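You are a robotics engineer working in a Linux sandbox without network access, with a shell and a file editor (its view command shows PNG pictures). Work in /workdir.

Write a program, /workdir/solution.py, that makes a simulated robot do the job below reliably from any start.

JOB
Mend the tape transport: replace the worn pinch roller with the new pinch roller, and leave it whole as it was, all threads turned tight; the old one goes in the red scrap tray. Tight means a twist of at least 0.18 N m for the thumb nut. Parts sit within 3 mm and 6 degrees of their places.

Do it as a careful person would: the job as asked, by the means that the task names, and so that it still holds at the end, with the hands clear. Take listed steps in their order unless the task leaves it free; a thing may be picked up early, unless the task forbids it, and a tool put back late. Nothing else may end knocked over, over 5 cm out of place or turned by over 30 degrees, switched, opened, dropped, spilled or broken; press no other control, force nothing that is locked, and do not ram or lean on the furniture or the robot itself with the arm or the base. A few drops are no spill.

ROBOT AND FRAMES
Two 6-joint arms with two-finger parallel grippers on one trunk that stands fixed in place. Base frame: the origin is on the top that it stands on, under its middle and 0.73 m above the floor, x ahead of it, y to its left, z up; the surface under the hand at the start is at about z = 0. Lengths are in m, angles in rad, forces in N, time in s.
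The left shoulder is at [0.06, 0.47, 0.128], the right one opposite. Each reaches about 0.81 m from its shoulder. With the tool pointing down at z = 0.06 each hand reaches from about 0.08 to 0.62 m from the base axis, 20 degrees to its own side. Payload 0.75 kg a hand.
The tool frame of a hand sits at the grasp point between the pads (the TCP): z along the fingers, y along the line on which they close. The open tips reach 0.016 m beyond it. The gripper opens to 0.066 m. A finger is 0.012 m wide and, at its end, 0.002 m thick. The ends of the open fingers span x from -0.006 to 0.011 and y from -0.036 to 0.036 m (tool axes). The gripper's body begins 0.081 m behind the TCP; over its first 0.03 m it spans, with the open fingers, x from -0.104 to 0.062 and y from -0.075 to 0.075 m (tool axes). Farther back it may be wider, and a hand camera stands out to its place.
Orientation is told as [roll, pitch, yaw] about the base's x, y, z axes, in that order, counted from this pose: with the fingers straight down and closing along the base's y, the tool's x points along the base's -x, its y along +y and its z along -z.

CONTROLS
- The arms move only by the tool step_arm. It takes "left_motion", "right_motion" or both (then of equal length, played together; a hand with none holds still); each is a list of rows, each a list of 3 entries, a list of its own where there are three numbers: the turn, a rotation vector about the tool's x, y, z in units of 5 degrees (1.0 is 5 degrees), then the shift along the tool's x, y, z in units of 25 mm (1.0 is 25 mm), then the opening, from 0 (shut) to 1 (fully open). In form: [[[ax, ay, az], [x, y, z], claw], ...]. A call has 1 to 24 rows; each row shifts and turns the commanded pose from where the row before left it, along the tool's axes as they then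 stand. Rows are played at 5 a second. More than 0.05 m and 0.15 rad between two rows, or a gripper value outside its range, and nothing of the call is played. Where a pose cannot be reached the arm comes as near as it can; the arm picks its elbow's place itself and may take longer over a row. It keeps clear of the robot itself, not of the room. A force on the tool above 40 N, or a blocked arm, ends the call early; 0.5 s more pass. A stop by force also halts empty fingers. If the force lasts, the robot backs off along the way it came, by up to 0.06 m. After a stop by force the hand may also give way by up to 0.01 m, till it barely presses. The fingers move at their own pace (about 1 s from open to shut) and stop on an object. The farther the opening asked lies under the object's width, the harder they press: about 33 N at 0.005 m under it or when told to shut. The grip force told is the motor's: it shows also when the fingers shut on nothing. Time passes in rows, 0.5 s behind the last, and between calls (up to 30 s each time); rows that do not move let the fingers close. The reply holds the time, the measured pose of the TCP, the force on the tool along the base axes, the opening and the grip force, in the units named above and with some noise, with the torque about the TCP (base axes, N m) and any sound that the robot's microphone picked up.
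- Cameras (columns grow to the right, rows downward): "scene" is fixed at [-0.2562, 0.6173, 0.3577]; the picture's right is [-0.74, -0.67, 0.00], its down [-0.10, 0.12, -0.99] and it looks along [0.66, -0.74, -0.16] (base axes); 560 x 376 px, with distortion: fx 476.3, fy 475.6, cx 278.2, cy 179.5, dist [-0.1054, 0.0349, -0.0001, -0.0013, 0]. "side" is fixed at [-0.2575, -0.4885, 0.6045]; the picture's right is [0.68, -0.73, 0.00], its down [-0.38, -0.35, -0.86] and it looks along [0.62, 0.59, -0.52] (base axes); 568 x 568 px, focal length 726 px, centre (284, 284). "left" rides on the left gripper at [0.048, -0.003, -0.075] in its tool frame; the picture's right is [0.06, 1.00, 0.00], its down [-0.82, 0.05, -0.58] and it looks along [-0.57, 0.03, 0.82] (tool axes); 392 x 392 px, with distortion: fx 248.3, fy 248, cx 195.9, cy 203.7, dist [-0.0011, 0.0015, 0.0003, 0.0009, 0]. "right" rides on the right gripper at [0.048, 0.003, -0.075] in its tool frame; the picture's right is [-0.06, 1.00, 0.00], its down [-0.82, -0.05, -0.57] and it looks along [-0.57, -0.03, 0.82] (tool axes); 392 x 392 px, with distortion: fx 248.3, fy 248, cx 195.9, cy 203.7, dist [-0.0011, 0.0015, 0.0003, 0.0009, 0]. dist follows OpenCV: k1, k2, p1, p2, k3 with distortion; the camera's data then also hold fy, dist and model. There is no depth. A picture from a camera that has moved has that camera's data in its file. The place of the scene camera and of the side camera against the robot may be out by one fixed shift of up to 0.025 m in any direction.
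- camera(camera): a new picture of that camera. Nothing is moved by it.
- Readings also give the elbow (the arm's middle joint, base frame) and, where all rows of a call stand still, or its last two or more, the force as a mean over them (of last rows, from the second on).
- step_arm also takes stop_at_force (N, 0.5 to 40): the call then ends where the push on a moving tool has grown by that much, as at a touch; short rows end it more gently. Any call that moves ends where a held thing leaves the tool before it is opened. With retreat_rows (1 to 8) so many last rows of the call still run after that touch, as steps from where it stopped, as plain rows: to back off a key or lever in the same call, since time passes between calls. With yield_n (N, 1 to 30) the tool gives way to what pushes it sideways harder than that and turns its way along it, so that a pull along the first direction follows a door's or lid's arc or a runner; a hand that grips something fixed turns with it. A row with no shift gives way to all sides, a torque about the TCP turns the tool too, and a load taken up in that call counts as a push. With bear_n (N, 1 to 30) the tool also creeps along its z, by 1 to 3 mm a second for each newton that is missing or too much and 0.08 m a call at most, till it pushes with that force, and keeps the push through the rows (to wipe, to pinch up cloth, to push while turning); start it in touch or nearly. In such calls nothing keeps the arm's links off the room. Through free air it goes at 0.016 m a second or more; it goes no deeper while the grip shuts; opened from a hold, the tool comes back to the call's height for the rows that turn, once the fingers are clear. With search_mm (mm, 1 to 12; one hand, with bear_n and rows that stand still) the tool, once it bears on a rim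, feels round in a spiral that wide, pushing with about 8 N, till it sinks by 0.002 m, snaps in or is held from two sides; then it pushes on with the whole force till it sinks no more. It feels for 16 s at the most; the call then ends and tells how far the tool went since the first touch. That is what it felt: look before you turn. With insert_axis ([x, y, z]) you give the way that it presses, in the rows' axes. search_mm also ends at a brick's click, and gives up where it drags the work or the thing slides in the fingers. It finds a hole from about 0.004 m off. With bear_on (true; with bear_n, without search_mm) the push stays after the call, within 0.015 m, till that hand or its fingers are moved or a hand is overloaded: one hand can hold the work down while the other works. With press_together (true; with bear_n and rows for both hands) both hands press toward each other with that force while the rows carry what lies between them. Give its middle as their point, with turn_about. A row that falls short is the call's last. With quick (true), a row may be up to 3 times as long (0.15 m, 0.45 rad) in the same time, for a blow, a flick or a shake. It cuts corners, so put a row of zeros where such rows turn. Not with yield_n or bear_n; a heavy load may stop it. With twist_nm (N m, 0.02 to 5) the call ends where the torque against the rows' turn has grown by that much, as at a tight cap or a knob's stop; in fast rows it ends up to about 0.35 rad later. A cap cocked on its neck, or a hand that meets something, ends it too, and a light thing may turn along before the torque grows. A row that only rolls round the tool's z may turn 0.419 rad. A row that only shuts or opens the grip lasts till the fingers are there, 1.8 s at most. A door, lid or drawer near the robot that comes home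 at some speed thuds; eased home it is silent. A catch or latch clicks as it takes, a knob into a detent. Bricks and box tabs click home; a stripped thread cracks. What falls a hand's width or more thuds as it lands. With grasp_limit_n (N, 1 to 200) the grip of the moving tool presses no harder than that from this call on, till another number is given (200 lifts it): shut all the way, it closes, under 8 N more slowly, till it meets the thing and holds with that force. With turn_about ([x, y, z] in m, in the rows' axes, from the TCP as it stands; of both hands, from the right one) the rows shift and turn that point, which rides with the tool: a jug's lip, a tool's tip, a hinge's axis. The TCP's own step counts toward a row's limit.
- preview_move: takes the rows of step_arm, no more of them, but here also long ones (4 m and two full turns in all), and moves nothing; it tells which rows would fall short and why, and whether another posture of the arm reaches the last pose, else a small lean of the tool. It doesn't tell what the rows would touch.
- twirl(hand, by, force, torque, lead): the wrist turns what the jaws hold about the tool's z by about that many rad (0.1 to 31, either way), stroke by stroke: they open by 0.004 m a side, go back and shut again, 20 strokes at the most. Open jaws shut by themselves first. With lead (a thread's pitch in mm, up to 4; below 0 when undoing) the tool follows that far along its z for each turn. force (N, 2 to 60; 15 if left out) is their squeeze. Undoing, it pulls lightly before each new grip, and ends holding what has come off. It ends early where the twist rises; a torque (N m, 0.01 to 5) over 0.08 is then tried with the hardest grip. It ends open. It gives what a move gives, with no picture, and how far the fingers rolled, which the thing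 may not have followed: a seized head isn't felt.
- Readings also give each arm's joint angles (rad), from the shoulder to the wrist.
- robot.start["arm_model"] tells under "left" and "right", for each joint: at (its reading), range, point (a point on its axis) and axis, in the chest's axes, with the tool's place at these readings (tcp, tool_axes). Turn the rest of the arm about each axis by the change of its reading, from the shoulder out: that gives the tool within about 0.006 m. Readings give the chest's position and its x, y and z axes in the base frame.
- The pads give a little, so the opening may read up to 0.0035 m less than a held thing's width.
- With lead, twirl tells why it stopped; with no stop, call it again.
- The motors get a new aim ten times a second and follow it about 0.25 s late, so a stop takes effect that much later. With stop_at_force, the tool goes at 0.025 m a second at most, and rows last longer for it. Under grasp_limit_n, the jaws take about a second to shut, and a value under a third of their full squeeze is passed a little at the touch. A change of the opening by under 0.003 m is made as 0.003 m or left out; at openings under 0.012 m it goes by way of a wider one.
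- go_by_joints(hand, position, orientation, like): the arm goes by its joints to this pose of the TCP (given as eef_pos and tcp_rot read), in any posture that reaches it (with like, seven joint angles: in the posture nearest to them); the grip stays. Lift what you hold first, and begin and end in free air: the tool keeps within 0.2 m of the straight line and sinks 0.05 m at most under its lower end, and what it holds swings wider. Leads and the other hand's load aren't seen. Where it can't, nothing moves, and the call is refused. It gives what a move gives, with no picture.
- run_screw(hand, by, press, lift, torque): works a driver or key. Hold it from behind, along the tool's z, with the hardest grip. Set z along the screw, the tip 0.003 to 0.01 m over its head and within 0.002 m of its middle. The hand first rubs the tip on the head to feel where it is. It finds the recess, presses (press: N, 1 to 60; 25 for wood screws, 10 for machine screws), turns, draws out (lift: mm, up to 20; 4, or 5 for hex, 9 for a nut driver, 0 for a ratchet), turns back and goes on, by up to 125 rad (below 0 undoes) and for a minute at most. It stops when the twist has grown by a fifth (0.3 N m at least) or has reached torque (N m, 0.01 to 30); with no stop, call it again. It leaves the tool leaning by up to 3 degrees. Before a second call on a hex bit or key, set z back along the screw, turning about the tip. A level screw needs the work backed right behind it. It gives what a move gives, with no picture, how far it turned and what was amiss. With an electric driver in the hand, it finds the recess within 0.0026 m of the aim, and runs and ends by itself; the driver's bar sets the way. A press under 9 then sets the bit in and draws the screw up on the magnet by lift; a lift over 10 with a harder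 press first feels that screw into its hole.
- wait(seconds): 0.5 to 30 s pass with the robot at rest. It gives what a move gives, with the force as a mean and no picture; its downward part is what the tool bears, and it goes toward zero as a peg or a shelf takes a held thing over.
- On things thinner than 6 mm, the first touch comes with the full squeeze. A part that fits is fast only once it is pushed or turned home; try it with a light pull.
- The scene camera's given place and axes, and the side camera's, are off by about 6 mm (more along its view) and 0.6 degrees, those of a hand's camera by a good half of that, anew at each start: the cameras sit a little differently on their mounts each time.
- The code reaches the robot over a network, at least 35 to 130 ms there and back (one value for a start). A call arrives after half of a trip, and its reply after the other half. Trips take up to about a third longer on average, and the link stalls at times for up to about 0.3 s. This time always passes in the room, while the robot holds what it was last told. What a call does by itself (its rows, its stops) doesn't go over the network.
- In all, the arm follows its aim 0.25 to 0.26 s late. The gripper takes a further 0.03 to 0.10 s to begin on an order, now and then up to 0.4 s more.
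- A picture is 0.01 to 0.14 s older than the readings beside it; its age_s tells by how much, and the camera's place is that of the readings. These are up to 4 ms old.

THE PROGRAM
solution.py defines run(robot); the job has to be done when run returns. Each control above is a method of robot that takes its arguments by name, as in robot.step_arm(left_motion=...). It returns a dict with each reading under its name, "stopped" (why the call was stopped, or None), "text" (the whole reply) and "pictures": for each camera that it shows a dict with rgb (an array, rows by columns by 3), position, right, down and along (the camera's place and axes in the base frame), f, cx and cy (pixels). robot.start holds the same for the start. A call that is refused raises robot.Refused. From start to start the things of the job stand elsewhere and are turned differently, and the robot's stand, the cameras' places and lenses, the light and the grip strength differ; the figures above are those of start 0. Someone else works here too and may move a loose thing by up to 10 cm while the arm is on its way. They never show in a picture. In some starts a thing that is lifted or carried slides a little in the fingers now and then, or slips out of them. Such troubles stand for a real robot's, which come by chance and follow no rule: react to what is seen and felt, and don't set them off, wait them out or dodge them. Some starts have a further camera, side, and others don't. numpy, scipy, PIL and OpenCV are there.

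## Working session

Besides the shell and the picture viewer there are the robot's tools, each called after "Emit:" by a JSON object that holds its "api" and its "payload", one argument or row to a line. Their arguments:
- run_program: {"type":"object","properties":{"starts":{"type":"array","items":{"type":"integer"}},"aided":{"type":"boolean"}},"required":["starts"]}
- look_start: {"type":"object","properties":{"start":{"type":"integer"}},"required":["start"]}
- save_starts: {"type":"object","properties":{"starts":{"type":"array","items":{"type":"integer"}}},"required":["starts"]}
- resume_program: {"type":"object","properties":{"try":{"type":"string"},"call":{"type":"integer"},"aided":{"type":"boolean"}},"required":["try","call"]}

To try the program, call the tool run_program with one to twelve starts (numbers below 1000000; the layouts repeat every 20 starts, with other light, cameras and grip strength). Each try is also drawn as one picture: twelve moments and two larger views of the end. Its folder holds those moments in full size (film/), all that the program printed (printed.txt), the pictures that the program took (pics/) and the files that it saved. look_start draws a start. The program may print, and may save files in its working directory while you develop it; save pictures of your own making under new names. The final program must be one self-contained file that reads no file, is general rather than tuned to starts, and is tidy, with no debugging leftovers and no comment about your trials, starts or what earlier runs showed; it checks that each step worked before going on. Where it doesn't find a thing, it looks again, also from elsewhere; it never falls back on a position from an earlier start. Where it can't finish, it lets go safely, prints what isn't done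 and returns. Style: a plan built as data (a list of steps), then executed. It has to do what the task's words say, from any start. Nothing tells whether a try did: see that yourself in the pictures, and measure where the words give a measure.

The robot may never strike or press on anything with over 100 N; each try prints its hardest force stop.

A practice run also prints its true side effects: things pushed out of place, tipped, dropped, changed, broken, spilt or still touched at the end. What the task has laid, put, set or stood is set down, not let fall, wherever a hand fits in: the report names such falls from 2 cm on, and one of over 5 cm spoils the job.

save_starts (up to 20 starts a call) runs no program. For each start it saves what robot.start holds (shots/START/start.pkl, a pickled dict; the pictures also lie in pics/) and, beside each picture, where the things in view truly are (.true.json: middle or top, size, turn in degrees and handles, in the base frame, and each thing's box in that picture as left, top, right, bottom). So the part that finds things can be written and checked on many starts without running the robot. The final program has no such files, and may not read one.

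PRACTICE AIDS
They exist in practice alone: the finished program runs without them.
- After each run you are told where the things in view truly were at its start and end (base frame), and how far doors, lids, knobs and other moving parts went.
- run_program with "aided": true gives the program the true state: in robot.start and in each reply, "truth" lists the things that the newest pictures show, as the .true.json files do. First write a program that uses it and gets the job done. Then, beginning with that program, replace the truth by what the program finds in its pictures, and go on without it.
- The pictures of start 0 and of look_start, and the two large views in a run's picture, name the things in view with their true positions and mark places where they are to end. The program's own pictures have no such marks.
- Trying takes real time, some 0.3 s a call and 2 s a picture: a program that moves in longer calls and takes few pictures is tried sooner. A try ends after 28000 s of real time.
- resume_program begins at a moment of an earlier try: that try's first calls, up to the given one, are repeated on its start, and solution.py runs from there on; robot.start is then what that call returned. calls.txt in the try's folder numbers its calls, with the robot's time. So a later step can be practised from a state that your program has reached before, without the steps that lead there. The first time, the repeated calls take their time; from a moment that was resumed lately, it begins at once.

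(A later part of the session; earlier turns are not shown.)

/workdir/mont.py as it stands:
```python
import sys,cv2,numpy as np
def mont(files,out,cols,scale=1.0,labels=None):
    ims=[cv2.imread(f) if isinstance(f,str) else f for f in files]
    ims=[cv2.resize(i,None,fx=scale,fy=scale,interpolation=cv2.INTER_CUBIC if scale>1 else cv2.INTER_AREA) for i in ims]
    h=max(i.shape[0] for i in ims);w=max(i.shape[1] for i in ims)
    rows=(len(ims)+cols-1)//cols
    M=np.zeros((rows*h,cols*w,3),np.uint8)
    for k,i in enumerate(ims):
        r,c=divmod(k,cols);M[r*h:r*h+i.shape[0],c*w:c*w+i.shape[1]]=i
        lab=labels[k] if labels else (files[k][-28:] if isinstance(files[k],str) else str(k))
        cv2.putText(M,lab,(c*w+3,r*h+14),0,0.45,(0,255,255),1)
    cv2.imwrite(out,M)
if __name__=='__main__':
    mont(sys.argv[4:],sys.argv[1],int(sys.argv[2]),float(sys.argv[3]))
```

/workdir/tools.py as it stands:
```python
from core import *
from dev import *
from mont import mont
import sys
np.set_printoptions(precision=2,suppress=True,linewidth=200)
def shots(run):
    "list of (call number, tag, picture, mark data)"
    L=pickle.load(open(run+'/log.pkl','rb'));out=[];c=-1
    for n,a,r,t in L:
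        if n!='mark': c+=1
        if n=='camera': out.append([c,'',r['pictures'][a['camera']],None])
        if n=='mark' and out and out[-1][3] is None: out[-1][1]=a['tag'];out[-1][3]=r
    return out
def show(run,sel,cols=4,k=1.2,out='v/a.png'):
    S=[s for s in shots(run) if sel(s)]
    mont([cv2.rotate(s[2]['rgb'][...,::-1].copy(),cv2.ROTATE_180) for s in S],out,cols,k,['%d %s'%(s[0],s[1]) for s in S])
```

Emit:
{"api": "run_program", "payload": {
  "starts": [0,2,3,5,6,8],
  "aided": true
}}

```text
start 0: the program ran to its end; ended at 326 s after 212 calls; force stops 0; side effects: none; picture: runs/006_start0/film.png
truly, at the start (base frame, m): tape guide middle [0.335, 0.172, 0.063], turned -90.0 degrees; tape guide middle [0.335, 0.008, 0.063], turned -90.0 degrees; new pinch roller middle [0.246, -0.205, 0.017], turned -21.0 degrees; roller cap middle [0.321, 0.062, 0.07], turned -90.0 degrees; head shield middle [0.335, 0.09, 0.088], turned -90.0 degrees; cover spacer middle [0.335, 0.172, 0.092], turned -90.0 degrees; head cover middle [0.335, 0.09, 0.105], turned -90.0 degrees; thumb nut middle [0.335, 0.172, 0.118], turned -90.0 degrees; thumb nut middle [0.335, 0.008, 0.118], turned -90.0 degrees; worn pinch roller middle [0.321, 0.062, 0.056], turned -90.0 degrees; scrap top [0.43, -0.175, 0.013], turned -90.0 degrees; tape transport middle [0.335, 0.09, 0.066], turned -90.0 degrees; tape transport work board middle [0.335, 0.09, 0.005], turned -90.0 degrees; red scrap tray middle [0.43, -0.175, 0.02], turned -90.0 degrees; tape transport leaflet middle [0.605, 0.09, 0.133], turned -90.0 degrees
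truly, at the end (base frame, m): tape guide middle [0.328, 0.176, 0.063], turned -90.0 degrees; tape guide middle [0.329, 0.012, 0.063], turned -90.0 degrees; new pinch roller middle [0.246, -0.205, 0.017], turned -21.0 degrees; roller cap middle [0.315, 0.066, 0.07], turned -89.0 degrees; head shield middle [0.343, 0.285, 0.017], turned 1.0 degrees; cover spacer middle [0.202, 0.269, 0.016], turned -88.0 degrees; cover spacer middle [0.205, 0.215, 0.016], turned -89.0 degrees; head cover middle [0.342, 0.376, 0.015], turned 1.0 degrees; thumb nut middle [0.202, 0.38, 0.016], turned 135.0 degrees; thumb nut middle [0.204, 0.324, 0.016], turned 163.0 degrees; worn pinch roller middle [0.315, 0.066, 0.056], turned -90.0 degrees; scrap top [0.43, -0.175, 0.013], turned -90.0 degrees; tape transport middle [0.329, 0.094, 0.066], turned -90.0 degrees; tape transport work board middle [0.335, 0.09, 0.005], turned -90.0 degrees; red scrap tray middle [0.43, -0.175, 0.02], turned -90.0 degrees; tape transport leaflet middle [0.605, 0.09, 0.133], turned -90.0 degrees
lost cap

start 2: the program ran to its end; ended at 249 s after 158 calls; force stops 7, the hardest at 41 N; side effects: dk base was pushed out of place; picture: runs/006_start2/film.png
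truly, at the start (base frame, m): tape guide middle [0.335, 0.122, 0.063], turned -90.0 degrees; tape guide middle [0.335, -0.042, 0.063], turned -90.0 degrees; new pinch roller middle [0.259, -0.247, 0.017], turned -58.0 degrees; roller cap middle [0.321, 0.012, 0.07], turned -90.0 degrees; head shield middle [0.335, 0.04, 0.088], turned -90.0 degrees; cover spacer middle [0.335, 0.122, 0.092], turned -90.0 degrees; head cover middle [0.335, 0.04, 0.105], turned -90.0 degrees; thumb nut middle [0.335, 0.122, 0.118], turned -90.0 degrees; thumb nut middle [0.335, -0.042, 0.118], turned -90.0 degrees; worn pinch roller middle [0.321, 0.012, 0.056], turned -90.0 degrees; scrap top [0.43, -0.225, 0.013], turned -90.0 degrees; tape transport middle [0.335, 0.04, 0.066], turned -90.0 degrees; tape transport work board middle [0.335, 0.04, 0.005], turned -90.0 degrees; red scrap tray middle [0.43, -0.225, 0.02], turned -90.0 degrees; tape transport leaflet middle [0.605, 0.04, 0.133], turned -90.0 degrees
truly, at the end (base frame, m): tape guide middle [0.279, 0.135, 0.063], turned -22.0 degrees; tape guide middle [0.43, 0.072, 0.063], turned -23.0 degrees; new pinch roller middle [0.259, -0.247, 0.017], turned -58.0 degrees; roller cap middle [0.375, 0.08, 0.07], turned -22.0 degrees; head shield middle [0.355, 0.103, 0.089], turned -22.0 degrees; cover spacer middle [0.279, 0.134, 0.092], turned -23.0 degrees; head cover middle [0.354, 0.104, 0.105], turned -22.0 degrees; thumb nut middle [0.279, 0.135, 0.122], turned -152.0 degrees; thumb nut middle [0.341, -0.123, 0.016], turned -13.0 degrees; worn pinch roller middle [0.375, 0.08, 0.056], turned -22.0 degrees; scrap top [0.43, -0.225, 0.013], turned -90.0 degrees; tape transport work board middle [0.335, 0.04, 0.005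], turned -90.0 degrees; tape transport middle [0.354, 0.104, 0.066], turned -22.0 degrees; red scrap tray middle [0.43, -0.225, 0.02], turned -90.0 degrees; tape transport leaflet middle [0.608, 0.04, 0.133], turned -91.0 degrees; orange record cloth middle [0.278, 0.563, 0.02], its own corners [[0.265, 0.555, 0.001], [0.205, 0.491, 0.006], [0.345, 0.5, 0.001], [0.32, 0.638, 0.001]], 29% lying open
empty spacerR

start 3: the program ran to its end; ended at 100 s after 83 calls; force stops 8, the hardest at 43 N; side effects: none; picture: runs/006_start3/film.png
truly, at the start (base frame, m): tape guide middle [0.335, 0.172, 0.063], turned -90.0 degrees; tape guide middle [0.335, 0.008, 0.063], turned -90.0 degrees; new pinch roller middle [0.273, -0.177, 0.017], turned -34.0 degrees; roller cap middle [0.321, 0.062, 0.07], turned -90.0 degrees; head shield middle [0.335, 0.09, 0.088], turned -90.0 degrees; cover spacer middle [0.335, 0.008, 0.092], turned -90.0 degrees; head cover middle [0.335, 0.09, 0.105], turned -90.0 degrees; thumb nut middle [0.335, 0.172, 0.118], turned -90.0 degrees; thumb nut middle [0.335, 0.008, 0.118], turned -90.0 degrees; worn pinch roller middle [0.321, 0.062, 0.056], turned -90.0 degrees; scrap top [0.43, -0.175, 0.013], turned -90.0 degrees; tape transport middle [0.335, 0.09, 0.066], turned -90.0 degrees; tape transport work board middle [0.335, 0.09, 0.005], turned -90.0 degrees; red scrap tray middle [0.43, -0.175, 0.02], turned -90.0 degrees; tape transport leaflet middle [0.605, 0.09, 0.133], turned -90.0 degrees
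truly, at the end (base frame, m): tape guide middle [0.323, 0.167, 0.063], turned -86.0 degrees; tape guide middle [0.334, 0.003, 0.063], turned -86.0 degrees; new pinch roller middle [0.273, -0.177, 0.017], turned -34.0 degrees; roller cap middle [0.317, 0.056, 0.07], turned -86.0 degrees; head shield middle [0.329, 0.085, 0.088], turned -86.0 degrees; cover spacer middle [0.334, 0.003, 0.092], turned -86.0 degrees; head cover middle [0.329, 0.085, 0.105], turned -86.0 degrees; thumb nut middle [0.323, 0.167, 0.118], turned -87.0 degrees; thumb nut middle [0.334, 0.003, 0.118], turned -81.0 degrees; worn pinch roller middle [0.316, 0.056, 0.056], turned -86.0 degrees; scrap top [0.43, -0.175, 0.013], turned -90.0 degrees; tape transport middle [0.329, 0.085, 0.066], turned -86.0 degrees; tape transport work board middle [0.335, 0.09, 0.005], turned -90.0 degrees; red scrap tray middle [0.43, -0.175, 0.02], turned -90.0 degrees; tape transport leaflet middle [0.605, 0.09, 0.133], turned -90.0 degrees; yellow choir t-shirt middle [0.28, -0.454, 0.033], its own corners (two of the hem, then the upper outer ends) [[0.214, -0.457, 0.002], [0.271, -0.459, 0.001], [0.308, -0.552, 0.001], [0.223, -0.376, 0.006]], the middle of its top edge [0.362, -0.46, 0.002], 20% lying open
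lost cover

start 5: the program ran to its end; ended at 302 s after 197 calls; force stops 0; side effects: none; picture: runs/006_start5/film.png
truly, at the start (base frame, m): tape guide middle [0.335, 0.272, 0.063], turned -90.0 degrees; tape guide middle [0.335, 0.108, 0.063], turned -90.0 degrees; new pinch roller middle [0.238, -0.05, 0.017], turned -107.0 degrees; roller cap middle [0.321, 0.162, 0.07], turned -90.0 degrees; head shield middle [0.335, 0.19, 0.088], turned -90.0 degrees; head cover middle [0.335, 0.19, 0.105], turned -90.0 degrees; thumb nut middle [0.335, 0.272, 0.118], turned -90.0 degrees; thumb nut middle [0.335, 0.108, 0.118], turned -90.0 degrees; worn pinch roller middle [0.321, 0.162, 0.056], turned -90.0 degrees; scrap top [0.348, -0.033, 0.013], turned -131.0 degrees; yellow choir t-shirt middle [0.28, -0.354, 0.033], its own corners (two of the hem, then the upper outer ends) [[0.214, -0.357, 0.002], [0.271, -0.359, 0.001], [0.308, -0.452, 0.001], [0.223, -0.276, 0.006]], the middle of its top edge [0.362, -0.36, 0.002], 20% lying open; tape transport middle [0.335, 0.19, 0.066], turned -90.0 degrees; tape transport work board middle [0.335, 0.19, 0.005], turned -90.0 degrees; plywood locker door middle [0.339, -0.835, 0.325], turned to 0.0 degrees (shut 0.0, open 85.0); tape transport leaflet middle [0.605, 0.19, 0.133], turned -90.0 degrees
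truly, at the end (base frame, m): tape guide middle [0.34, 0.286, 0.063], turned -91.0 degrees; tape guide middle [0.338, 0.122, 0.063], turned -91.0 degrees; new pinch roller middle [0.238, -0.05, 0.017], turned -107.0 degrees; roller cap middle [0.325, 0.176, 0.07], turned -91.0 degrees; head shield middle [0.339, 0.204, 0.088], turned -91.0 degrees; head cover middle [0.339, 0.204, 0.105], turned -91.0 degrees; thumb nut middle [0.34, 0.286, 0.118], turned -22.0 degrees; thumb nut middle [0.338, 0.122, 0.118], turned -91.0 degrees; worn pinch roller middle [0.325, 0.176, 0.056], turned -91.0 degrees; scrap top [0.348, -0.033, 0.013], turned -131.0 degrees; tape transport middle [0.339, 0.204, 0.066], turned -91.0 degrees; red scrap tray middle [0.348, -0.033, 0.02], turned -131.0 degrees; tape transport work board middle [0.335, 0.19, 0.005], turned -90.0 degrees; tape transport leaflet middle [0.605, 0.19, 0.133], turned -90.0 degrees; yellow choir t-shirt middle [0.28, -0.354, 0.033], its own corners (two of the hem, then the upper outer ends) [[0.214, -0.357, 0.002], [0.271, -0.359, 0.001], [0.308, -0.452, 0.001], [0.223, -0.276, 0.006]], the middle of its top edge [0.362, -0.36, 0.002], 20% lying open
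truly, parts that move: plywood locker door turns from 0 (shut) to 85 (open) degrees: 0 at the start, 0 to 0 on the way, 0 at the end

start 6: the program ran to its end; ended at 168 s after 111 calls; force stops 0; side effects: none; picture: runs/006_start6/film.png
truly, at the start (base frame, m): tape guide middle [0.335, 0.172, 0.063], turned -90.0 degrees; tape guide middle [0.335, 0.008, 0.063], turned -90.0 degrees; new pinch roller middle [0.274, -0.11, 0.017], turned -56.0 degrees; roller cap middle [0.321, 0.062, 0.07], turned -90.0 degrees; head shield middle [0.335, 0.09, 0.088], turned -90.0 degrees; cover spacer middle [0.335, 0.172, 0.092], turned -90.0 degrees; cover spacer middle [0.335, 0.008, 0.092], turned -90.0 degrees; head cover middle [0.335, 0.09, 0.105], turned -90.0 degrees; thumb nut middle [0.335, 0.172, 0.118], turned -90.0 degrees; thumb nut middle [0.335, 0.008, 0.118], turned -90.0 degrees; worn pinch roller middle [0.321, 0.062, 0.056], turned -90.0 degrees; scrap top [0.43, -0.175, 0.013], turned -90.0 degrees; tape transport middle [0.335, 0.09, 0.066], turned -90.0 degrees; tape transport work board middle [0.335, 0.09, 0.005], turned -90.0 degrees; red scrap tray middle [0.43, -0.175, 0.02], turned -90.0 degrees; tape transport leaflet middle [0.609, 0.122, 0.133], turned -90.0 degrees
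truly, at the end (base frame, m): tape guide middle [0.334, 0.174, 0.063], turned -90.0 degrees; tape guide middle [0.335, 0.01, 0.063], turned -90.0 degrees; new pinch roller middle [0.274, -0.11, 0.017], turned -56.0 degrees; roller cap middle [0.321, 0.064, 0.07], turned -90.0 degrees; head shield middle [0.335, 0.092, 0.088], turned -90.0 degrees; cover spacer middle [0.334, 0.174, 0.092], turned -90.0 degrees; cover spacer middle [0.335, 0.01, 0.092], turned -90.0 degrees; head cover middle [0.335, 0.092, 0.105], turned -90.0 degrees; thumb nut middle [0.342, 0.273, 0.016], turned 172.0 degrees; thumb nut middle [0.335, 0.01, 0.118], turned -90.0 degrees; worn pinch roller middle [0.321, 0.064, 0.056], turned -90.0 degrees; scrap top [0.43, -0.175, 0.013], turned -90.0 degrees; tape transport middle [0.335, 0.092, 0.066], turned -90.0 degrees; tape transport work board middle [0.335, 0.09, 0.005], turned -90.0 degrees; red scrap tray middle [0.43, -0.175, 0.02], turned -90.0 degrees; tape transport leaflet middle [0.609, 0.122, 0.133], turned -90.0 degrees
no thread

start 8: the program ran to its end; ended at 187 s after 108 calls; force stops 4, the hardest at 50 N; side effects: dk base was pushed out of place; picture: runs/006_start8/film.png
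truly, at the start (base frame, m): tape guide middle [0.335, 0.222, 0.063], turned -90.0 degrees; tape guide middle [0.335, 0.058, 0.063], turned -90.0 degrees; new pinch roller middle [0.232, -0.111, 0.017], turned -5.0 degrees; roller cap middle [0.321, 0.112, 0.07], turned -90.0 degrees; head shield middle [0.335, 0.14, 0.088], turned -90.0 degrees; head cover middle [0.335, 0.14, 0.105], turned -90.0 degrees; thumb nut middle [0.335, 0.222, 0.118], turned -90.0 degrees; thumb nut middle [0.335, 0.058, 0.118], turned -90.0 degrees; worn pinch roller middle [0.321, 0.112, 0.056], turned -90.0 degrees; scrap top [0.43, -0.125, 0.013], turned -90.0 degrees; tape transport middle [0.335, 0.14, 0.066], turned -90.0 degrees; tape transport work board middle [0.335, 0.14, 0.005], turned -90.0 degrees; red scrap tray middle [0.43, -0.125, 0.02], turned -90.0 degrees; tape transport leaflet middle [0.605, 0.14, 0.133], turned -90.0 degrees; yellow choir t-shirt middle [0.28, -0.404, 0.033], its own corners (two of the hem, then the upper outer ends) [[0.214, -0.407, 0.002], [0.27, -0.409, 0.001], [0.308, -0.503, 0.001], [0.222, -0.326, 0.006]], the middle of its top edge [0.362, -0.41, 0.002], 20% lying open
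truly, at the end (base frame, m): tape guide middle [0.368, 0.379, 0.063], turned -167.0 degrees; tape guide middle [0.209, 0.342, 0.063], turned -167.0 degrees; new pinch roller middle [0.232, -0.111, 0.017], turned -5.0 degrees; roller cap middle [0.258, 0.367, 0.07], turned -167.0 degrees; head shield middle [0.288, 0.36, 0.089], turned -167.0 degrees; head cover middle [0.289, 0.36, 0.105], turned -167.0 degrees; thumb nut middle [0.205, 0.435, 0.016], turned -170.0 degrees; thumb nut middle [0.208, 0.341, 0.124], turned 162.0 degrees; worn pinch roller middle [0.258, 0.368, 0.056], turned -167.0 degrees; scrap top [0.43, -0.125, 0.013], turned -90.0 degrees; tape transport work board middle [0.335, 0.14, 0.005], turned -90.0 degrees; tape transport middle [0.288, 0.36, 0.066], turned -167.0 degrees; red scrap tray middle [0.43, -0.125, 0.02], turned -90.0 degrees; tape transport leaflet middle [0.605, 0.14, 0.133], turned -90.0 degrees; yellow choir t-shirt middle [0.28, -0.404, 0.033], its own corners (two of the hem, then the upper outer ends) [[0.214, -0.407, 0.002], [0.27, -0.409, 0.001], [0.308, -0.503, 0.001], [0.222, -0.326, 0.006]], the middle of its top edge [0.362, -0.41, 0.002], 20% lying open
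empty cover
```

```bash
cd /workdir; cut -c1-230 runs/006_start0/log.txt | grep -v "look "
```

```text
c7 t10 over miss [-0.4  1.3 -1.  -0.8 -1.3 10.3] None 0.04
c9 t11 hover miss [-0.2  1.  -0.4] -> [-0.   0.7  0.9 -3.9 -3.5 -4. ]
c15 t16 around miss [0.5 0.3 0.4] -> [-0.3 -0.5 -0.7  4.7  3.  -0.3]
c16 t19 stroke 0 0.59 z0 0.7 xy [0.3 0.5] [0.3 0.1] rise 0.8 0.0269 ([-0.7, -1.2, -14.7], -0.01, None) 23
c17 t19 [([0.335, 0.172, 0.118], 122.0, 0), ([0.335, 0.008, 0.118], -90.0, 0)]
c18 t24 back 14 -2.89
c22 t26 back miss [ 0.6 -1.8  2.5] -> [ 0.2 -0.3  1.9  2.8  2.5  2.2]
c23 t30 stroke 1 1.51 z0 -1.9 xy [-0.2  0.3] [-2.6  1.2] rise 1.8 0.0269 ([-7.9, 6.9, -16.3], -0.05, None) 29
c24 t30 [([0.332, 0.173, 0.119], 93.0, 0), ([0.335, 0.009, 0.118], -89.0, 0)]
c25 t35 back 13 -2.89
c30 t39 back miss [-0.4  0.  -2.2] -> [ 0.3  0.8  0.9  2.9 -2.6  1.3]
c31 t43 stroke 2 2.43 z0 -0.9 xy [-0.3 -0.8] [-2.4  0.8] rise 0.8 0.0269 ([-2.2, 2.4, -9.2], -0.04, None) 29
c32 t47 back 13 -2.88
c33 t51 stroke 3 3.34 z0 -1.3 xy [-0.5  0.7] [-2.1 -0.6] rise 1.8 0.0266 ([-1.8, -0.8, -13.1], 0.01, None) 29
c34 t55 back 14 -2.9
c35 t59 stroke 4 4.26 z0 -1.5 xy [-0.8  0.1] [-2.3 -1. ] rise 2.3 0.0262 ([-2.9, 0.8, -17.4], 0.03, None) 27
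c36 t64 back 13 -2.9
c37 t68 stroke 5 5.18 z0 1.3 xy [0.7 0.3] [-1.9 -2. ] rise 1.4 0.0261 ([-0.5, -3.9, -13.2], 0.0, None) 29
c38 t68 [([0.329, 0.174, 0.123], -19.0, 0), ([0.334, 0.01, 0.118], -88.0, 0)]
c39 t72 back 17 -2.89
c44 t76 back miss [-0.8  0.2 -0. ] -> [ 1.  -1.   0.2 -8.2 -9.6 -0.3]
c45 t80 stroke 6 6.1 z0 -0.2 xy [-1.  1.] [-3.1 -0.7] rise 2.2 0.0262 ([1.6, -2.7, -8.6], 0.02, None) 27
c46 t84 back 13 -2.88
c51 t88 back miss [ 1.7 -2.6 -0.3] -> [ 0.3 -0.  -0.5 15.1  6.4 -5.4]
c52 t92 stroke 7 7.02 z0 0.5 xy [-0.3  0. ] [ 0.1 -1. ] rise 8.0 0.0261 ([3.2, -1.1, -1.5], -0.03, None) 29
c53 t92 [([0.332, 0.174, 0.131], -109.0, 21), ([0.334, 0.01, 0.118], -88.0, 0)]
c54 t93 pull 4.08073293068581 ([-2.3, 2.0, -8.6], -0.01, None)
c55 t94 lift 0.0261 [-0.3  0.4  0.4  0.8 -1.7  0.4] ([-1.1, 2.4, -7.1], -0.06, None)
c56 t94 [([0.333, 0.172, 0.141], -109.0, 21), ([0.334, 0.01, 0.118], -88.0, 0)]
c58 t101 over miss [ 1.4  3.3  2.3 -2.1 -4.9  0.1] None 0.0261
c60 t103 down [ 3.7  0.6 -0.2  1.1 -5.2 -7.9] ([-10.0, -1.1, 20.1], -0.02, None)
c63 t106 [201.2 379.3   9. ] [([0.202, 0.38, 0.016], 135.0, 0), ([0.334, 0.01, 0.118], -88.0, 0)]
c64 t111 over miss [-1.2 -1.7 -5.6  0.5  3.5 -1.2] None 0.0411
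c66 t112 hover miss [-1.1  1.4 -6. ] -> [  0.2   0.1   3.  -20.8  -6.    1.7]
c72 t116 around miss [ 1.3 -1.5  3.2] -> [-0.6  0.2  0.3 12.6  4.9 -0.4]
c73 t120 stroke 0 0.55 z0 -0.3 xy [ 0.6 -0.2] [1.3 0.5] rise 1.1 0.0269 ([-4.6, 7.3, -0.2], -0.02, None) 34
c74 t120 [([0.202, 0.38, 0.016], 135.0, 0), ([0.334, 0.01, 0.118], 110.0, 0)]
c75 t124 back 19 -2.89
c80 t127 back miss [-1.  -0.2 -0.5] -> [ 0.4  0.3  0.  -8.4 -3.   0.1]
c81 t131 stroke 1 1.47 z0 -0.0 xy [-0.4 -0.3] [0.2 0.2] rise 1.1 0.0269 ([3.7, -3.8, -0.4], -0.03, None) 37
c82 t131 [([0.202, 0.38, 0.016], 135.0, 0), ([0.334, 0.01, 0.119], 81.0, 0)]
c83 t136 back 16 -2.88
c87 t138 back miss [1.3 0.2 2.6] -> [ 0.  -0.   1.  -3.9 -4.7 -0.1]
c88 t142 stroke 2 2.39 z0 -1.0 xy [-0.  0.] [ 0.8 -1.2] rise 2.9 0.0269 ([-1.6, -0.8, -1.7], -0.03, None) 34
c89 t142 [([0.202, 0.38, 0.016], 135.0, 0), ([0.334, 0.01, 0.12], 52.0, 0)]
c90 t144 pull 0.10173724534898176 ([-13.3, 20.4, -10.8], 0.11, None)
c91 t148 back 13 -2.89
c92 t152 stroke 3 3.31 z0 3.5 xy [ 0.5 -0.3] [ 0.4 -1. ] rise 1.6 0.0269 ([-11.5, 18.7, -5.0], -0.04, None) 33
c93 t157 back 14 -2.89
c94 t161 stroke 4 4.22 z0 0.9 xy [0.5 0.2] [ 0.3 -0.4] rise 1.4 0.0267 ([-11.1, 16.3, -3.5], 0.0, None) 32
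c95 t165 back 14 -2.9
c96 t169 stroke 5 5.14 z0 -1.6 xy [0.  0.6] [0.3 0.3] rise 1.4 0.0264 ([0.5, -0.2, -1.0], -0.04, None) 35
c97 t169 [([0.202, 0.38, 0.016], 135.0, 0), ([0.334, 0.01, 0.123], -32.0, 0)]
c98 t174 back 15 -2.89
c99 t178 stroke 6 6.06 z0 0.1 xy [0.7 0. ] [ 0.5 -0.6] rise 1.1 0.0262 ([4.3, -4.4, 1.2], -0.03, None) 38
c100 t182 back 15 -2.9
c101 t186 stroke 7 6.98 z0 0.2 xy [-0.9  0.2] [-0.4 -1.8] rise 8.1 0.0262 ([4.1, -8.0, 5.8], 0.0, None) 22
c102 t186 [([0.202, 0.38, 0.016], 135.0, 0), ([0.334, 0.007, 0.131], -89.0, 1)]
c103 t188 pull 9.159645388613608 ([-12.7, 21.6, -9.0], 0.05, None)
c104 t189 lift 0.0262 [-0.5  0.7 -4.7  5.5  1.5  6.7] ([-11.9, 17.4, -7.0], 0.04, None)
c105 t189 [([0.202, 0.38, 0.016], 135.0, 0), ([0.335, 0.005, 0.146], -90.0, 1)]
c106 t195 over miss [ 1.4  0.7  3.8  4.1 -2.7  4.9] None 0.0262
c108 t196 down [-0.4 -0.9 -0.7 -0.  -3.1 -0.1] ([-4.2, 0.9, 20.5], -0.07, None)
c111 t199 [205.3 325.9   9. ] [([0.202, 0.38, 0.016], 135.0, 0), ([0.204, 0.324, 0.016], 163.0, 0)]
c112 t204 over miss [-1.5 -0.3  1.6 -6.7 -3.9  0.7] None 0.0659
c117 t207 hover miss [-4.7  1.   1.7] -> [  0.1  -0.1   0.5 -15.7  -5.1   4.3]
c121 t211 around miss [ 1.2 -0.5  0.6] -> [-0.1  0.4  0.7  4.9 -0.9  1.5]
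c122 t212 grip 0.055 [-0.4  0.2  0.7  3.3 -0.9 -7.6]
c124 t215 lift 0.055 [-1.   0.5  2.6 -1.1 -3.7 -5.5] ([-0.6, 0.3, -8.9], 0.0, None)
c125 t215 [([0.332, 0.092, 0.138], -88.0, 0)]
c126 t220 over miss [ 2.2  1.8 -1.3 13.6 -0.6 -7.2] None 0.055
c128 t222 down [ 1.5 -0.1 -1.4  2.3 -2.6 -8.1] ([-17.4, 5.7, 15.4], 0.22, None)
c131 t226 [343.5 375.    9. ] [([0.342, 0.376, 0.015], 1.0, 0)]
c132 t229 over miss [-2.3 -1.2  0.6  1.9 -1.6 -7.1] None 0.0301
c134 t231 over miss [ 0.9  0.7 -0.  -4.9  0.   1.9] None 0.0301
c136 t232 hover miss [ 0.8  1.  -0.3] -> [ 0.6  0.4  0.3 -5.2 -3.8  2.4]
c142 t237 around miss [-0.7 -0.4 -0.7] -> [-0.4  0.1  0.6 -2.9  1.4  1.7]
c143 t238 grip 0.0168 [ 0.5  0.7  0.9 -2.8  1.3  1.7]
c145 t241 lift 0.0168 [ 0.5 -0.4  1.6 -3.7 -1.3 -1.5] ([0.4, 0.2, -7.8], -0.01, None)
c146 t241 [([0.328, 0.175, 0.141], -88.0, 0)]
c147 t245 over miss [ 0.3  1.3 -1.5  1.9  0.4  3.7] None 0.0168
c149 t247 down [ 0.4 -0.3  0.6  4.3 -3.9 -3.3] ([-4.7, 2.8, 22.5], 0.0, None)
c152 t250 [204.6 270.2   9. ] [([0.201, 0.269, 0.016], -88.0, 0)]
c153 t254 over miss [ 0.7  1.8  1.  -9.1 -6.3  0.2] None 0.029
c155 t255 over miss [ 1.4  2.1  6.1 -7.2 -2.2  2.9] None 0.029
c157 t256 hover miss [1.5 2.9 6.3] -> [ 0.7  0.1  1.9 -0.9  0.4  2.6]
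c163 t262 around miss [ 1.  -3.5  2.5] -> [-0.5 -0.1 -1.3 15.9  6.5  0.2]
c164 t262 grip 0.0168 [-0.1 -0.7 -1.3  9.8  4.6  0.2]
c166 t266 lift 0.0168 [ 0.7 -1.8 -2.6 -2.9 -2.2 -1.4] ([-12.8, 20.8, -8.1], 0.0, None)
c167 t266 [([0.201, 0.269, 0.016], -88.0, 0), ([0.333, 0.012, 0.144], -88.0, 0)]
c168 t270 over miss [-1.4  2.1  0.9  2.9 -1.   1.2] None 0.0168
c170 t272 down [ 0.7 -0.8 -0.5  0.6  2.9 -0.8] ([3.5, -2.4, 19.7], 0.04, None)
c173 t275 [204.4 215.8   9. ] [([0.201, 0.269, 0.016], -88.0, 0), ([0.205, 0.215, 0.016], -89.0, 0)]
c174 t278 over miss [-1.9  2.2  0.  -1.9 -1.1 -2.1] None 0.0658
c176 t282 over miss [ 0.8  0.1 -1.9  2.   2.7 -5.3] None 0.0478
c180 t285 hover miss [ 1.1  0.9 -2.1] -> [ 0.6 -0.4  1.2 -5.3 -3.9  6.5]
c186 t290 around miss [ 0.  -1.2  1.3] -> [-0.4 -0.7  1.4  3.2  3.  -7.3]
c187 t291 grip 0.0074 [0.1 1.5 1.3 7.2 9.9 0. ]
c189 t294 lift 0.0074 [-0.7  0.5  8.6 -8.  -8.3  7.1] ([0.1, -0.4, -8.9], -0.01, None)
c190 t294 [([0.332, 0.092, 0.134], -89.0, 1)]
c191 t300 over miss [ 0.2  2.7 -3.  15.   1.3  6. ] None 0.0074
c193 t302 down [-0.2  0.3 -0.8  1.3  0.5 -2.1] ([4.0, -2.2, 16.0], 0.03, None)
c196 t305 [345.2 284.6   9. ] [([0.343, 0.285, 0.017], 1.0, 0)]
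c197 t309 over miss [ 0.4 -1.9  0.4 -0.1  0.1 -5. ] None 0.0659
c199 t312 over miss [-0.1  2.1 -0.1 -4.8 -0.5 -0.4] None 0.0659
c201 t317 over miss [-1.6 -0.9 -3.5  7.8  8.4  5.4] None 0.036
c202 t317 hover miss [ 0.6 -0.8 -3.3] -> [ 0.6 -0.8 -3.3 12.1  1.1  4.2]
c208 t322 around miss [-0.6  0.7  0.1] -> [  0.1  -0.1   1.4 -10.7  -8.4  -0.4]
c209 t323 grip 0.023 [ 0.1  0.   0.9 -8.5 -6.5 -5.4]
c211 t326 lift 0.0 [0.6 1.1 0.2 6.6 2.3 2.4] ([2.5, -2.6, 2.2], -0.02, 'stopped in row 8 (left hand): the held thing left the tool; the commanded pose is now the measured one')
c212 t326 [([0.315, 0.066, 0.07], -89.0, 0)]
c212 t326 TROUBLE lost cap
```

```bash
cd /workdir && for s in 5 6; do echo == $s; cut -c1-330 runs/006_start$s/log.txt | grep -v "look " | grep -v " back [0-9]" | grep -v "^left\|^right\|^chest\|^t:" | sed 's/, (\[0.33[0-9], 0.[01][0-9]*, 0.118\], -9[01].0, 0)//'; done
```

```text
== 5
c7 t12 over miss [-0.8 -0.  -0.2  1.5  8.   2.6] None 0.04
c8 t12 hover miss [-0.5 -0.3  0.1] -> [-0.5 -0.3  0.1  1.   8.5  2.4]
c10 t14 around miss [ 0.1  0.3 -0.3] -> [ 0.1  0.3 -0.3 -1.2 -4.3 -1.7]
c11 t17 stroke 0 0.61 z0 0.3 xy [-0.1 -0.3] [-1.6  1.4] rise 0.6 0.0269 ([0.4, -0.4, -10.7], -0.1, None) 23
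c12 t17 [([0.334, 0.272, 0.118], 129.0, 0)]
c17 t24 back miss [ 1.  -0.3  0.1] -> [ 0.3  0.1 -0.1  3.1  5.7 -1. ]
c18 t28 stroke 1 1.53 z0 0.1 xy [-0.3 -0.1] [0.6 0.6] rise 1.7 0.0269 ([-4.3, 3.7, -13.6], -0.11, None) 28
c19 t28 [([0.334, 0.272, 0.119], 99.0, 0)]
c25 t37 back miss [-0.5 -1.6  4.4] -> [ 0.2 -0.7  0.2  4.3 -1.8 -2.9]
c26 t41 stroke 2 2.44 z0 -0.2 xy [-0.2  0.7] [-1.4  1.7] rise 1.3 0.0269 ([0.0, -0.1, -10.6], -0.01, None) 29
c32 t48 back miss [-3.   3.1 -0.1] -> [ 0.7 -0.8  2.4 -6.7 -8.  -7.1]
c33 t52 stroke 3 3.36 z0 -2.4 xy [-0.7  0.8] [-0.8  1. ] rise 4.3 0.0262 ([-0.6, 0.1, -7.1], -0.08, None) 29
c34 t52 [([0.332, 0.273, 0.121], 25.0, 0), ([0.335, 0.109, 0.118], -89.0, 0)]
c35 t54 pull 0.8161901458559606 ([-6.4, 4.1, -22.7], 0.02, None)
c41 t61 back miss [-2.1 -1.3  0.2] -> [ 0.4 -0.6 -0.2  2.2 -8.5  0. ]
c42 t66 stroke 4 4.28 z0 0.2 xy [-0.4  0.6] [-0.2  0.6] rise 2.4 0.026 ([-2.8, 3.9, -14.1], -0.03, None) 28
c44 t74 stroke 5 5.2 z0 0.2 xy [ 0.2 -1. ] [-0.7 -0.1] rise 2.4 0.026 ([-3.7, 2.3, -12.7], -0.02, None) 27
c45 t74 [([0.328, 0.274, 0.123], -37.0, 0), ([0.334, 0.11, 0.118], -88.0, 0)]
c47 t82 stroke 6 6.12 z0 0.4 xy [0.2 0.3] [-0.4  0.1] rise 2.8 0.0262 ([-2.2, 0.5, -7.3], -0.03, None) 27
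c48 t82 [([0.327, 0.274, 0.124], -67.0, 1), ([0.334, 0.11, 0.118], -88.0, 0)]
c49 t84 pull 5.5234291035652365 ([-0.4, 0.4, -6.8], 0.11, None)
c50 t85 lift 0.026 [-0.6  0.5  0.9  1.7  1.2  4. ] ([2.0, -0.8, -7.2], 0.03, None)
c51 t85 [([0.329, 0.272, 0.139], -67.0, 1), ([0.334, 0.11, 0.118], -88.0, 0)]
c56 t89 test miss [ 0.7 -0.5  0.4] -> [ 0.  -0.5  1.5 -2.2 -3.5  3.1]
c57 t91 PECK nutL (0, 0) [-0.3 -0.3 -3.1 -0.3  2.  -0. ] ([2.2, 0.9, 16.9], -0.02, None)
c58 t91 [([0.327, 0.274, 0.124], -66.0, 0), ([0.334, 0.11, 0.118], -88.0, 0)]
c59 t95 start -2.5227709302077237 -2.8752367971728305 ([0.0, 2.3, 6.7], 0.04, None)
c60 t95 [([0.327, 0.274, 0.123], -37.0, 0), ([0.334, 0.11, 0.118], -88.0, 0)]
c61 t96 pull 1.1344458533759927 ([-5.8, 2.8, -24.6], -0.07, None)
c66 t103 back miss [ 1.1  0.6 -0.1] -> [-0.4  0.1 -0.  -3.   3.2  2.1]
c67 t106 stroke 0 1.2 z0 0.0 xy [ 0.4 -0.1] 0.0196 0.0 1.163 ([-0.3, 1.1, 1.2], -0.04, 'stopped in row 6 (left hand): the torque grew by the amount asked; the commanded pose is now the measured one') 21
c68 t106 [([0.328, 0.276, 0.123], -93.0, 0), ([0.334, 0.112, 0.118], -88.0, 0)]
c68 t106 t: 106.5
stopped in row 6 (left hand): the torque grew by the amount asked; the commanded pose is now the measured one
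c72 t111 back miss [-1.7 -0.3 -1.3] -> [ 0.2  0.  -1.5  8.8 -0.7 -1. ]
c73 t115 stroke 1 2.12 z0 1.5 xy [-0.2 -0. ] 0.0267 8.5 -2.89 ([-2.3, 3.5, 0.2], 0.03, None) 37
c74 t115 [([0.328, 0.276, 0.122], -66.0, 0), ([0.334, 0.112, 0.118], -88.0, 0)]
c80 t123 back miss [ 2.1  0.4 -1.7] -> [-0.1  1.   1.2  1.4  8.8  1. ]
c81 t127 stroke 2 3.04 z0 -1.2 xy [ 0.1 -1. ] 0.0267 9.0 -2.891 ([6.0, -4.1, -0.4], 0.01, None) 34
c82 t127 [([0.328, 0.276, 0.121], -37.0, 0), ([0.334, 0.112, 0.118], -88.0, 0)]
c87 t134 back miss [-1.   1.4 -2.3] -> [-0.3 -0.2  1.2 -6.1 -9.4 -1.8]
c88 t139 stroke 3 3.96 z0 -1.2 xy [0.3 0.2] 0.0267 8.0 -2.888 ([-1.9, 1.1, 1.4], 0.04, None) 37
c89 t139 [([0.328, 0.276, 0.12], -7.0, 0), ([0.334, 0.112, 0.118], -88.0, 0)]
c93 t145 back miss [ 1.3 -0.4 -0.2] -> [ 0.5 -0.  -0.4 -0.1 10.8 -2. ]
c94 t150 stroke 4 4.88 z0 0.4 xy [-0.5  0. ] 0.0267 8.4 -2.891 ([4.8, -4.3, 0.0], 0.06, None) 28
c95 t150 [([0.328, 0.276, 0.119], 23.0, 0), ([0.334, 0.112, 0.118], -88.0, 0)]
c100 t157 back miss [-2.2  2.5  0.3] -> [-0.2 -0.4  0.4 -7.6 -8.8  2.1]
c101 t162 stroke 5 5.8 z0 -0.4 xy [0.2 0.4] 0.0267 9.5 -2.893 ([-4.0, 4.1, 0.3], 0.09, None) 37
c102 t162 [([0.328, 0.276, 0.118], 53.0, 0), ([0.334, 0.112, 0.118], -88.0, 0)]
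c108 t170 back miss [ 1.4 -0.7 -1.8] -> [-0.3 -0.3  1.2  1.3  8.8  0. ]
c109 t173 stroke 6 6.24 z0 -1.2 xy [0.3 0.3] 0.0271 9.5 0.118 ([-2.2, 1.6, 0.5], -0.2, 'stopped in row 10 (left hand): the torque grew by the amount asked; the commanded pose is now the measured one') 22
c110 t173 [([0.328, 0.276, 0.118], -85.0, 0), ([0.334, 0.112, 0.118], -88.0, 0)]
c110 t173 t: 172.8
stopped in row 10 (left hand): the torque grew by the amount asked; the commanded pose is now the measured one
c116 t179 back miss [-1.3  0.9 -1.4] -> [ 0.5 -0.3 -1.4  2.8 -2.7  3.1]
c117 t183 stroke 7 6.66 z0 1.4 xy [-0.5  0.3] 0.0269 8.8 0.249 ([-2.3, 1.9, 3.1], -0.2, 'stopped in row 8 (left hand): the torque grew by the amount asked; the commanded pose is now the measured one') 27
c118 t183 [([0.328, 0.276, 0.118], -85.0, 0), ([0.334, 0.112, 0.118], -88.0, 0)]
c118 t183 t: 182.6
stopped in row 8 (left hand): the torque grew by the amount asked; the commanded pose is now the measured one
c124 t189 back miss [-2.1 -0.1  0.4] -> [ 0.2 -0.2  0.5 -2.6  3.9  8.2]
c125 t192 stroke 8 6.97 z0 -0.5 xy [-0.2  0.2] 0.0212 0.0 0.962 ([0.9, -0.4, 0.7], -0.03, 'stopped in row 8 (left hand): the torque grew by the amount asked; the commanded pose is now the measured one') 24
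c126 t192 [([0.336, 0.278, 0.118], -88.0, 0)]
c126 t192 t: 192.2
stopped in row 8 (left hand): the torque grew by the amount asked; the commanded pose is now the measured one
c132 t198 back miss [ 0.2 10.4 -6. ] -> [-0.8  0.1  1.8 -8.3  1.1 -3.9]
c133 t201 stroke 9 7.12 z0 -1.8 xy [ 0.8 -0.1] 0.0196 0.0 1.893 ([0.3, 0.1, 0.4], -0.07, 'stopped in row 4 (left hand): the held thing left the tool; the commanded pose is now the measured one') 32
c134 t201 [([0.332, 0.283, 0.118], -81.0, 0), ([0.336, 0.119, 0.118], -88.0, 0)]
c134 t201 t: 201.0
stopped in row 4 (left hand): the held thing left the tool; the commanded pose is now the measured one
c140 t207 back miss [-1.  -1.2 -4.7] -> [ -0.5  -1.    1.3 -14.8  -7.    3.1]
c141 t210 stroke 10 7.3 z0 -1.3 xy [0.5 1. ] 0.0202 0.1 1.809 ([0.1, -0.7, 0.3], -0.06, 'stopped in row 4 (left hand): the held thing left the tool; the commanded pose is now the measured one') 27
c142 t210 [([0.332, 0.283, 0.118], -81.0, 0), ([0.336, 0.119, 0.118], -88.0, 0)]
c142 t210 t: 210.0
stopped in row 4 (left hand): the held thing left the tool; the commanded pose is now the measured one
c148 t215 back miss [-0.6 -1.4 -4.8] -> [ -0.7   0.    1.3 -14.7  -2.7   1.9]
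c149 t219 stroke 11 7.48 z0 -1.3 xy [ 0.7 -0. ] 0.02 0.0 1.742 ([0.3, -0.5, 1.1], -0.09, 'stopped in row 4 (left hand): the held thing left the tool; the commanded pose is now the measured one') 27
c150 t219 [([0.331, 0.283, 0.118], -81.0, 0), ([0.336, 0.119, 0.118], -88.0, 0)]
c150 t219 t: 218.8
stopped in row 4 (left hand): the held thing left the tool; the commanded pose is now the measured one
c156 t224 back miss [-1. -1. -5.] -> [-0.4 -0.7  1.1 -1.5 -5.3  0.3]
c157 t228 stroke 12 7.78 z0 -1.1 xy [0.4 0.7] 0.0202 0.1 1.02 ([-0.3, -0.2, 0.6], -0.04, 'stopped in row 6 (left hand): the held thing left the tool; the commanded pose is now the measured one') 27
c158 t228 [([0.331, 0.284, 0.118], -81.0, 0), ([0.336, 0.12, 0.118], -88.0, 0)]
c158 t228 t: 228.1
stopped in row 6 (left hand): the held thing left the tool; the commanded pose is now the measured one
c164 t234 back miss [-1.  -0.3 -3.2] -> [ -0.4  -0.4  -1.2  -5.3 -10.7   2.1]
c165 t237 stroke 13 7.94 z0 1.2 xy [0.4 0.4] 0.0179 0.4 1.883 ([-1.3, 0.9, 1.6], -0.05, 'stopped in row 4 (left hand): the held thing left the tool; the commanded pose is now the measured one') 21
c166 t237 [([0.331, 0.284, 0.118], -82.0, 0), ([0.336, 0.12, 0.118], -88.0, 0)]
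c166 t237 t: 236.8
stopped in row 4 (left hand): the held thing left the tool; the commanded pose is now the measured one
c172 t242 back miss [-0.1 -2.2 -3.5] -> [-0.4 -0.4  1.4 -1.2  5.1  8. ]
c173 t246 stroke 14 8.12 z0 -1.4 xy [0.4 0.4] 0.0209 0.1 1.767 ([-0.3, -0.2, 1.0], -0.06, 'stopped in row 4 (left hand): the held thing left the tool; the commanded pose is now the measured one') 40
c174 t246 [([0.331, 0.284, 0.118], -83.0, 0), ([0.336, 0.12, 0.118], -88.0, 0)]
c174 t246 t: 245.7
stopped in row 4 (left hand): the held thing left the tool; the commanded pose is now the measured one
c177 t259 TIGHT 0.1 -0.43 ([-4.2, 1.9, 7.8], -0.1, None) ([-0.6, -0.4, 0.8], 0.0, 'stopped in row 23 (left hand): the held thing left the tool; the commanded pose is now the measured one') 0.0 ['stopped in row 23 (left hand): the held thing left the tool; the commanded pose is now the measured one']
c178 t259 [([0.338, 0.286, 0.118], -86.0, 0)]
c179 t267 TIGHT 0.2 -0.469 ([-0.6, -0.4, 0.8], 0.0, 'stopped in row 23 (left hand): the held thing left the tool; the commanded pose is now the measured one') ([-0.9, -0.5, 6.7], 0.16, None) 0.0 []
c180 t267 [([0.338, 0.286, 0.118], -86.0, 0)]
c182 t273 TIGHT 0.3 -0.473 ([-0.9, -0.5, 6.7], 0.16, None) ([-3.9, 1.4, 3.3], 0.1, None) 0.0 []
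c183 t273 [([0.339, 0.286, 0.118], -85.0, 0)]
c185 t280 TIGHT 0.45 -0.476 ([-3.9, 1.4, 3.3], 0.1, None) ([0.0, 0.0, 0.1], 0.05, None) 0.0 []
c186 t280 [([0.339, 0.286, 0.118], -85.0, 0)]
c188 t286 TIGHT 0.6 -0.488 ([0.0, 0.0, 0.1], 0.05, None) ([-1.6, 0.3, -0.1], -0.01, None) 0.0 []
c189 t286 [([0.339, 0.286, 0.118], -85.0, 0)]
c191 t292 TIGHT 0.9 -0.462 ([-1.6, 0.3, -0.1], -0.01, None) ([-3.9, 3.2, 11.2], 0.32, None) 0.0 []
c192 t292 [([0.339, 0.286, 0.118], -85.0, 0)]
c194 t298 TIGHT 1.3 -0.472 ([-3.9, 3.2, 11.2], 0.32, None) ([-10.4, 9.8, 7.2], 0.31, None) 0.0 []
c195 t298 [([0.339, 0.285, 0.118], -85.0, 0)]
== 6
c7 t10 over miss [ 0.8  1.1 -1.1  4.3  2.4 -0.7] None 0.0399
c9 t11 hover miss [ 0.9  1.2 -0.8] -> [ 0.1  0.3  0.3  4.   0.7 -0.6]
c14 t16 around miss [ 0.5  0.2 -0.8] -> [ 0.4 -0.1  1.  -6.5 -0.9 -4.4]
c15 t19 stroke 0 0.57 z0 -1.0 xy [-0.4  0.1] [-1.4 -0.5] rise 1.0 0.0269 ([3.3, -5.2, -13.3], 0.0, None) 21
c16 t19 [([0.335, 0.172, 0.118], 115.0, 0)]
c16 t19 REFUSED row 5 steps farther than a row can; nothing moved
c22 t27 back miss [ 0.5 -0.9  1.1] -> [ 0.7 -0.2  1.6 -4.6  3.4 -3.6]
c23 t31 stroke 1 1.49 z0 -1.6 xy [-0.7  0.2] [-0.5  0.2] rise 1.4 0.0269 ([3.6, -0.7, -12.6], -0.05, None) 28
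c24 t31 [([0.334, 0.172, 0.119], 85.0, 0)]
c30 t38 back miss [ 0.2 -0.7  0.1] -> [ 0.1  0.9 -1.1  4.6  3.3  4.9]
c31 t42 stroke 2 2.4 z0 1.1 xy [-0.1 -0.9] [-0.8 -0.1] rise 1.2 0.0269 ([0.4, -1.1, -7.9], -0.01, None) 30
c36 t49 back miss [ 0.7 -1.4  0.8] -> [ 0.3  0.1  1.4 -4.1  3.3 -3.6]
c37 t53 stroke 3 3.32 z0 -1.4 xy [-0.3 -0.1] [-0.3 -0.2] rise 1.4 0.0269 ([0.0, 2.0, -12.0], -0.05, None) 28
c39 t62 stroke 4 4.23 z0 0.2 xy [ 0.1 -1. ] [-0.8 -0.4] rise 1.6 0.0269 ([-1.5, 2.4, -14.1], -0.01, None) 27
c41 t70 stroke 5 5.16 z0 -1.9 xy [-0.1  0.4] [-2.3  0.1] rise 1.6 0.0269 ([-3.8, 2.2, -16.5], -0.01, None) 27
c42 t70 [([0.331, 0.173, 0.123], -34.0, 0), ([0.335, 0.009, 0.118], -89.0, 0)]
c47 t77 back miss [-0.5  1.4 -4.1] -> [-0.2  0.4 -0.3 -3.5 -2.2 -5. ]
c48 t81 stroke 6 6.08 z0 0.3 xy [ 0.2 -0.4] [-1.8 -1.3] rise 1.3 0.026 ([3.0, -5.6, -11.0], 0.03, None) 28
c54 t89 back miss [ 0.5 -2.3  1.6] -> [-0.3  1.3  1.2  7.7 11.   1.3]
c55 t93 stroke 7 6.99 z0 -1.2 xy [ 0.3 -1.3] [ 0.7 -1.2] rise 4.5 0.026 ([2.6, -1.9, -6.1], -0.02, None) 30
c56 t93 [([0.334, 0.174, 0.128], -138.0, 2)]
c57 t95 pull 3.1131895248953656 ([-1.6, 0.7, -8.2], -0.01, None)
c58 t96 lift 0.026 [ 0.4 -0.4  2.4 -1.7 -1.1 -1.1] ([-1.0, 1.2, -8.7], 0.02, None)
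c59 t96 [([0.333, 0.175, 0.138], -138.0, 2)]
c63 t99 test miss [ 0.1 -0.1 -2.8] -> [-0.2 -0.1  0.4 -3.1 -3.9 -1.2]
c64 t101 PECK nutL (0, 0) [ 0.   0.1 -5.8  2.5  4.7 -1.2] ([4.3, -4.4, 19.6], 0.05, None)
c65 t101 [([0.333, 0.176, 0.129], -137.0, 0)]
c66 t105 start -4.134532718311351 -2.8908635208308207 ([-7.7, 1.5, 6.3], 0.08, None)
c67 t105 [([0.324, 0.17, 0.125], -109.0, 1)]
c68 t107 pull 3.9621811904247126 ([-0.7, 0.9, -7.6], -0.01, None)
c72 t113 test miss [ 0.8 -1.1  1. ] -> [-0.2  0.1  1.2  1.7 -0.7 -0.2]
c73 t115 PECK nutL (np.float64(0.0013), np.float64(0.0)) [-1.3  1.3 -4.8 10.5  8.4 -1.3] ([3.7, -6.3, 17.1], 0.03, None)
c74 t115 [([0.336, 0.174, 0.129], -136.0, 3)]
c75 t119 start -4.169155902288502 -2.8777766979795323 ([-4.2, -4.1, 7.1], 0.09, None)
c76 t119 [([0.328, 0.166, 0.125], -107.0, 1)]
c77 t120 pull 4.114155258712171 ([-1.4, 1.7, -8.5], 0.01, None)
c83 t128 test miss [-1.1 -0.2 -0.4] -> [-0.   0.3  1.7  1.2  3.8  2.8]
c84 t130 PECK nutL (np.float64(-0.0013), np.float64(1.592040838891559e-19)) [ 0.7 -0.1 -4.5 -0.1  1.1 -4.4] ([6.6, -6.2, 16.5], 0.02, None)
c85 t130 [([0.331, 0.176, 0.129], -135.0, 1)]
c86 t134 start -0.9330329263868842 -2.885718460772604 ([-1.2, -1.6, 14.1], -0.01, None)
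c87 t134 [([0.326, 0.173, 0.129], -106.0, 4)]
c88 t135 pull 4.437797953957434 ([-0.7, -0.5, -8.3], -0.07, None)
c94 t143 test miss [ 1.6 -2.   0.3] -> [-0.3 -0.   1.3  3.7  4.8  3.8]
c95 t145 PECK nutL (np.float64(0.0006500000000000001), np.float64(0.0011258330249197702)) [-0.4  1.  -4.   3.5  4.8  3.3] ([5.1, -4.2, 16.1], 0.07, None)
c96 t145 [([0.334, 0.176, 0.129], -135.0, 4)]
c97 t149 start -5.904799220039863 -2.881586649230547 ([2.4, -3.9, 3.6], 0.01, None)
c98 t149 [([0.324, 0.176, 0.125], -97.0, 1)]
c99 t150 pull 3.922832405835547 ([-0.5, 1.3, -9.3], -0.02, None)
c104 t157 test miss [-0.4  0.1  1.1] -> [-0.1 -0.1  1.9 -1.1 -2.1  3.6]
c105 t159 PECK nutL (np.float64(-0.0006500000000000005), np.float64(-0.00112583302491977)) [ 1.  -0.3  0.7 -1.5 -1.9  0.6] ([-0.2, 0.0, -1.7], -0.02, 'stopped in row 6 (left hand): the held thing left the tool; the commanded pose is now the measured one')
c106 t159 [([0.326, 0.186, 0.12], -169.0, 22)]
c107 t163 start -3.6283813322134373 -2.8872149636973425 ([-0.8, 0.2, 1.2], -0.01, None)
c108 t163 [([0.342, 0.273, 0.016], 172.0, 180)]
c109 t165 pull 9.601317684188121 ([-2.0, 1.0, -8.4], -0.06, None)
c110 t168 TROUBLE no thread
```

```bash
cd /workdir && python3 -c "
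from tools import *
show('runs/006_start0',lambda s:s[0]>=175 and s[1].split()[0] in('shield','bare','cap'),4,1.2)"
```

```text
(no output)
```

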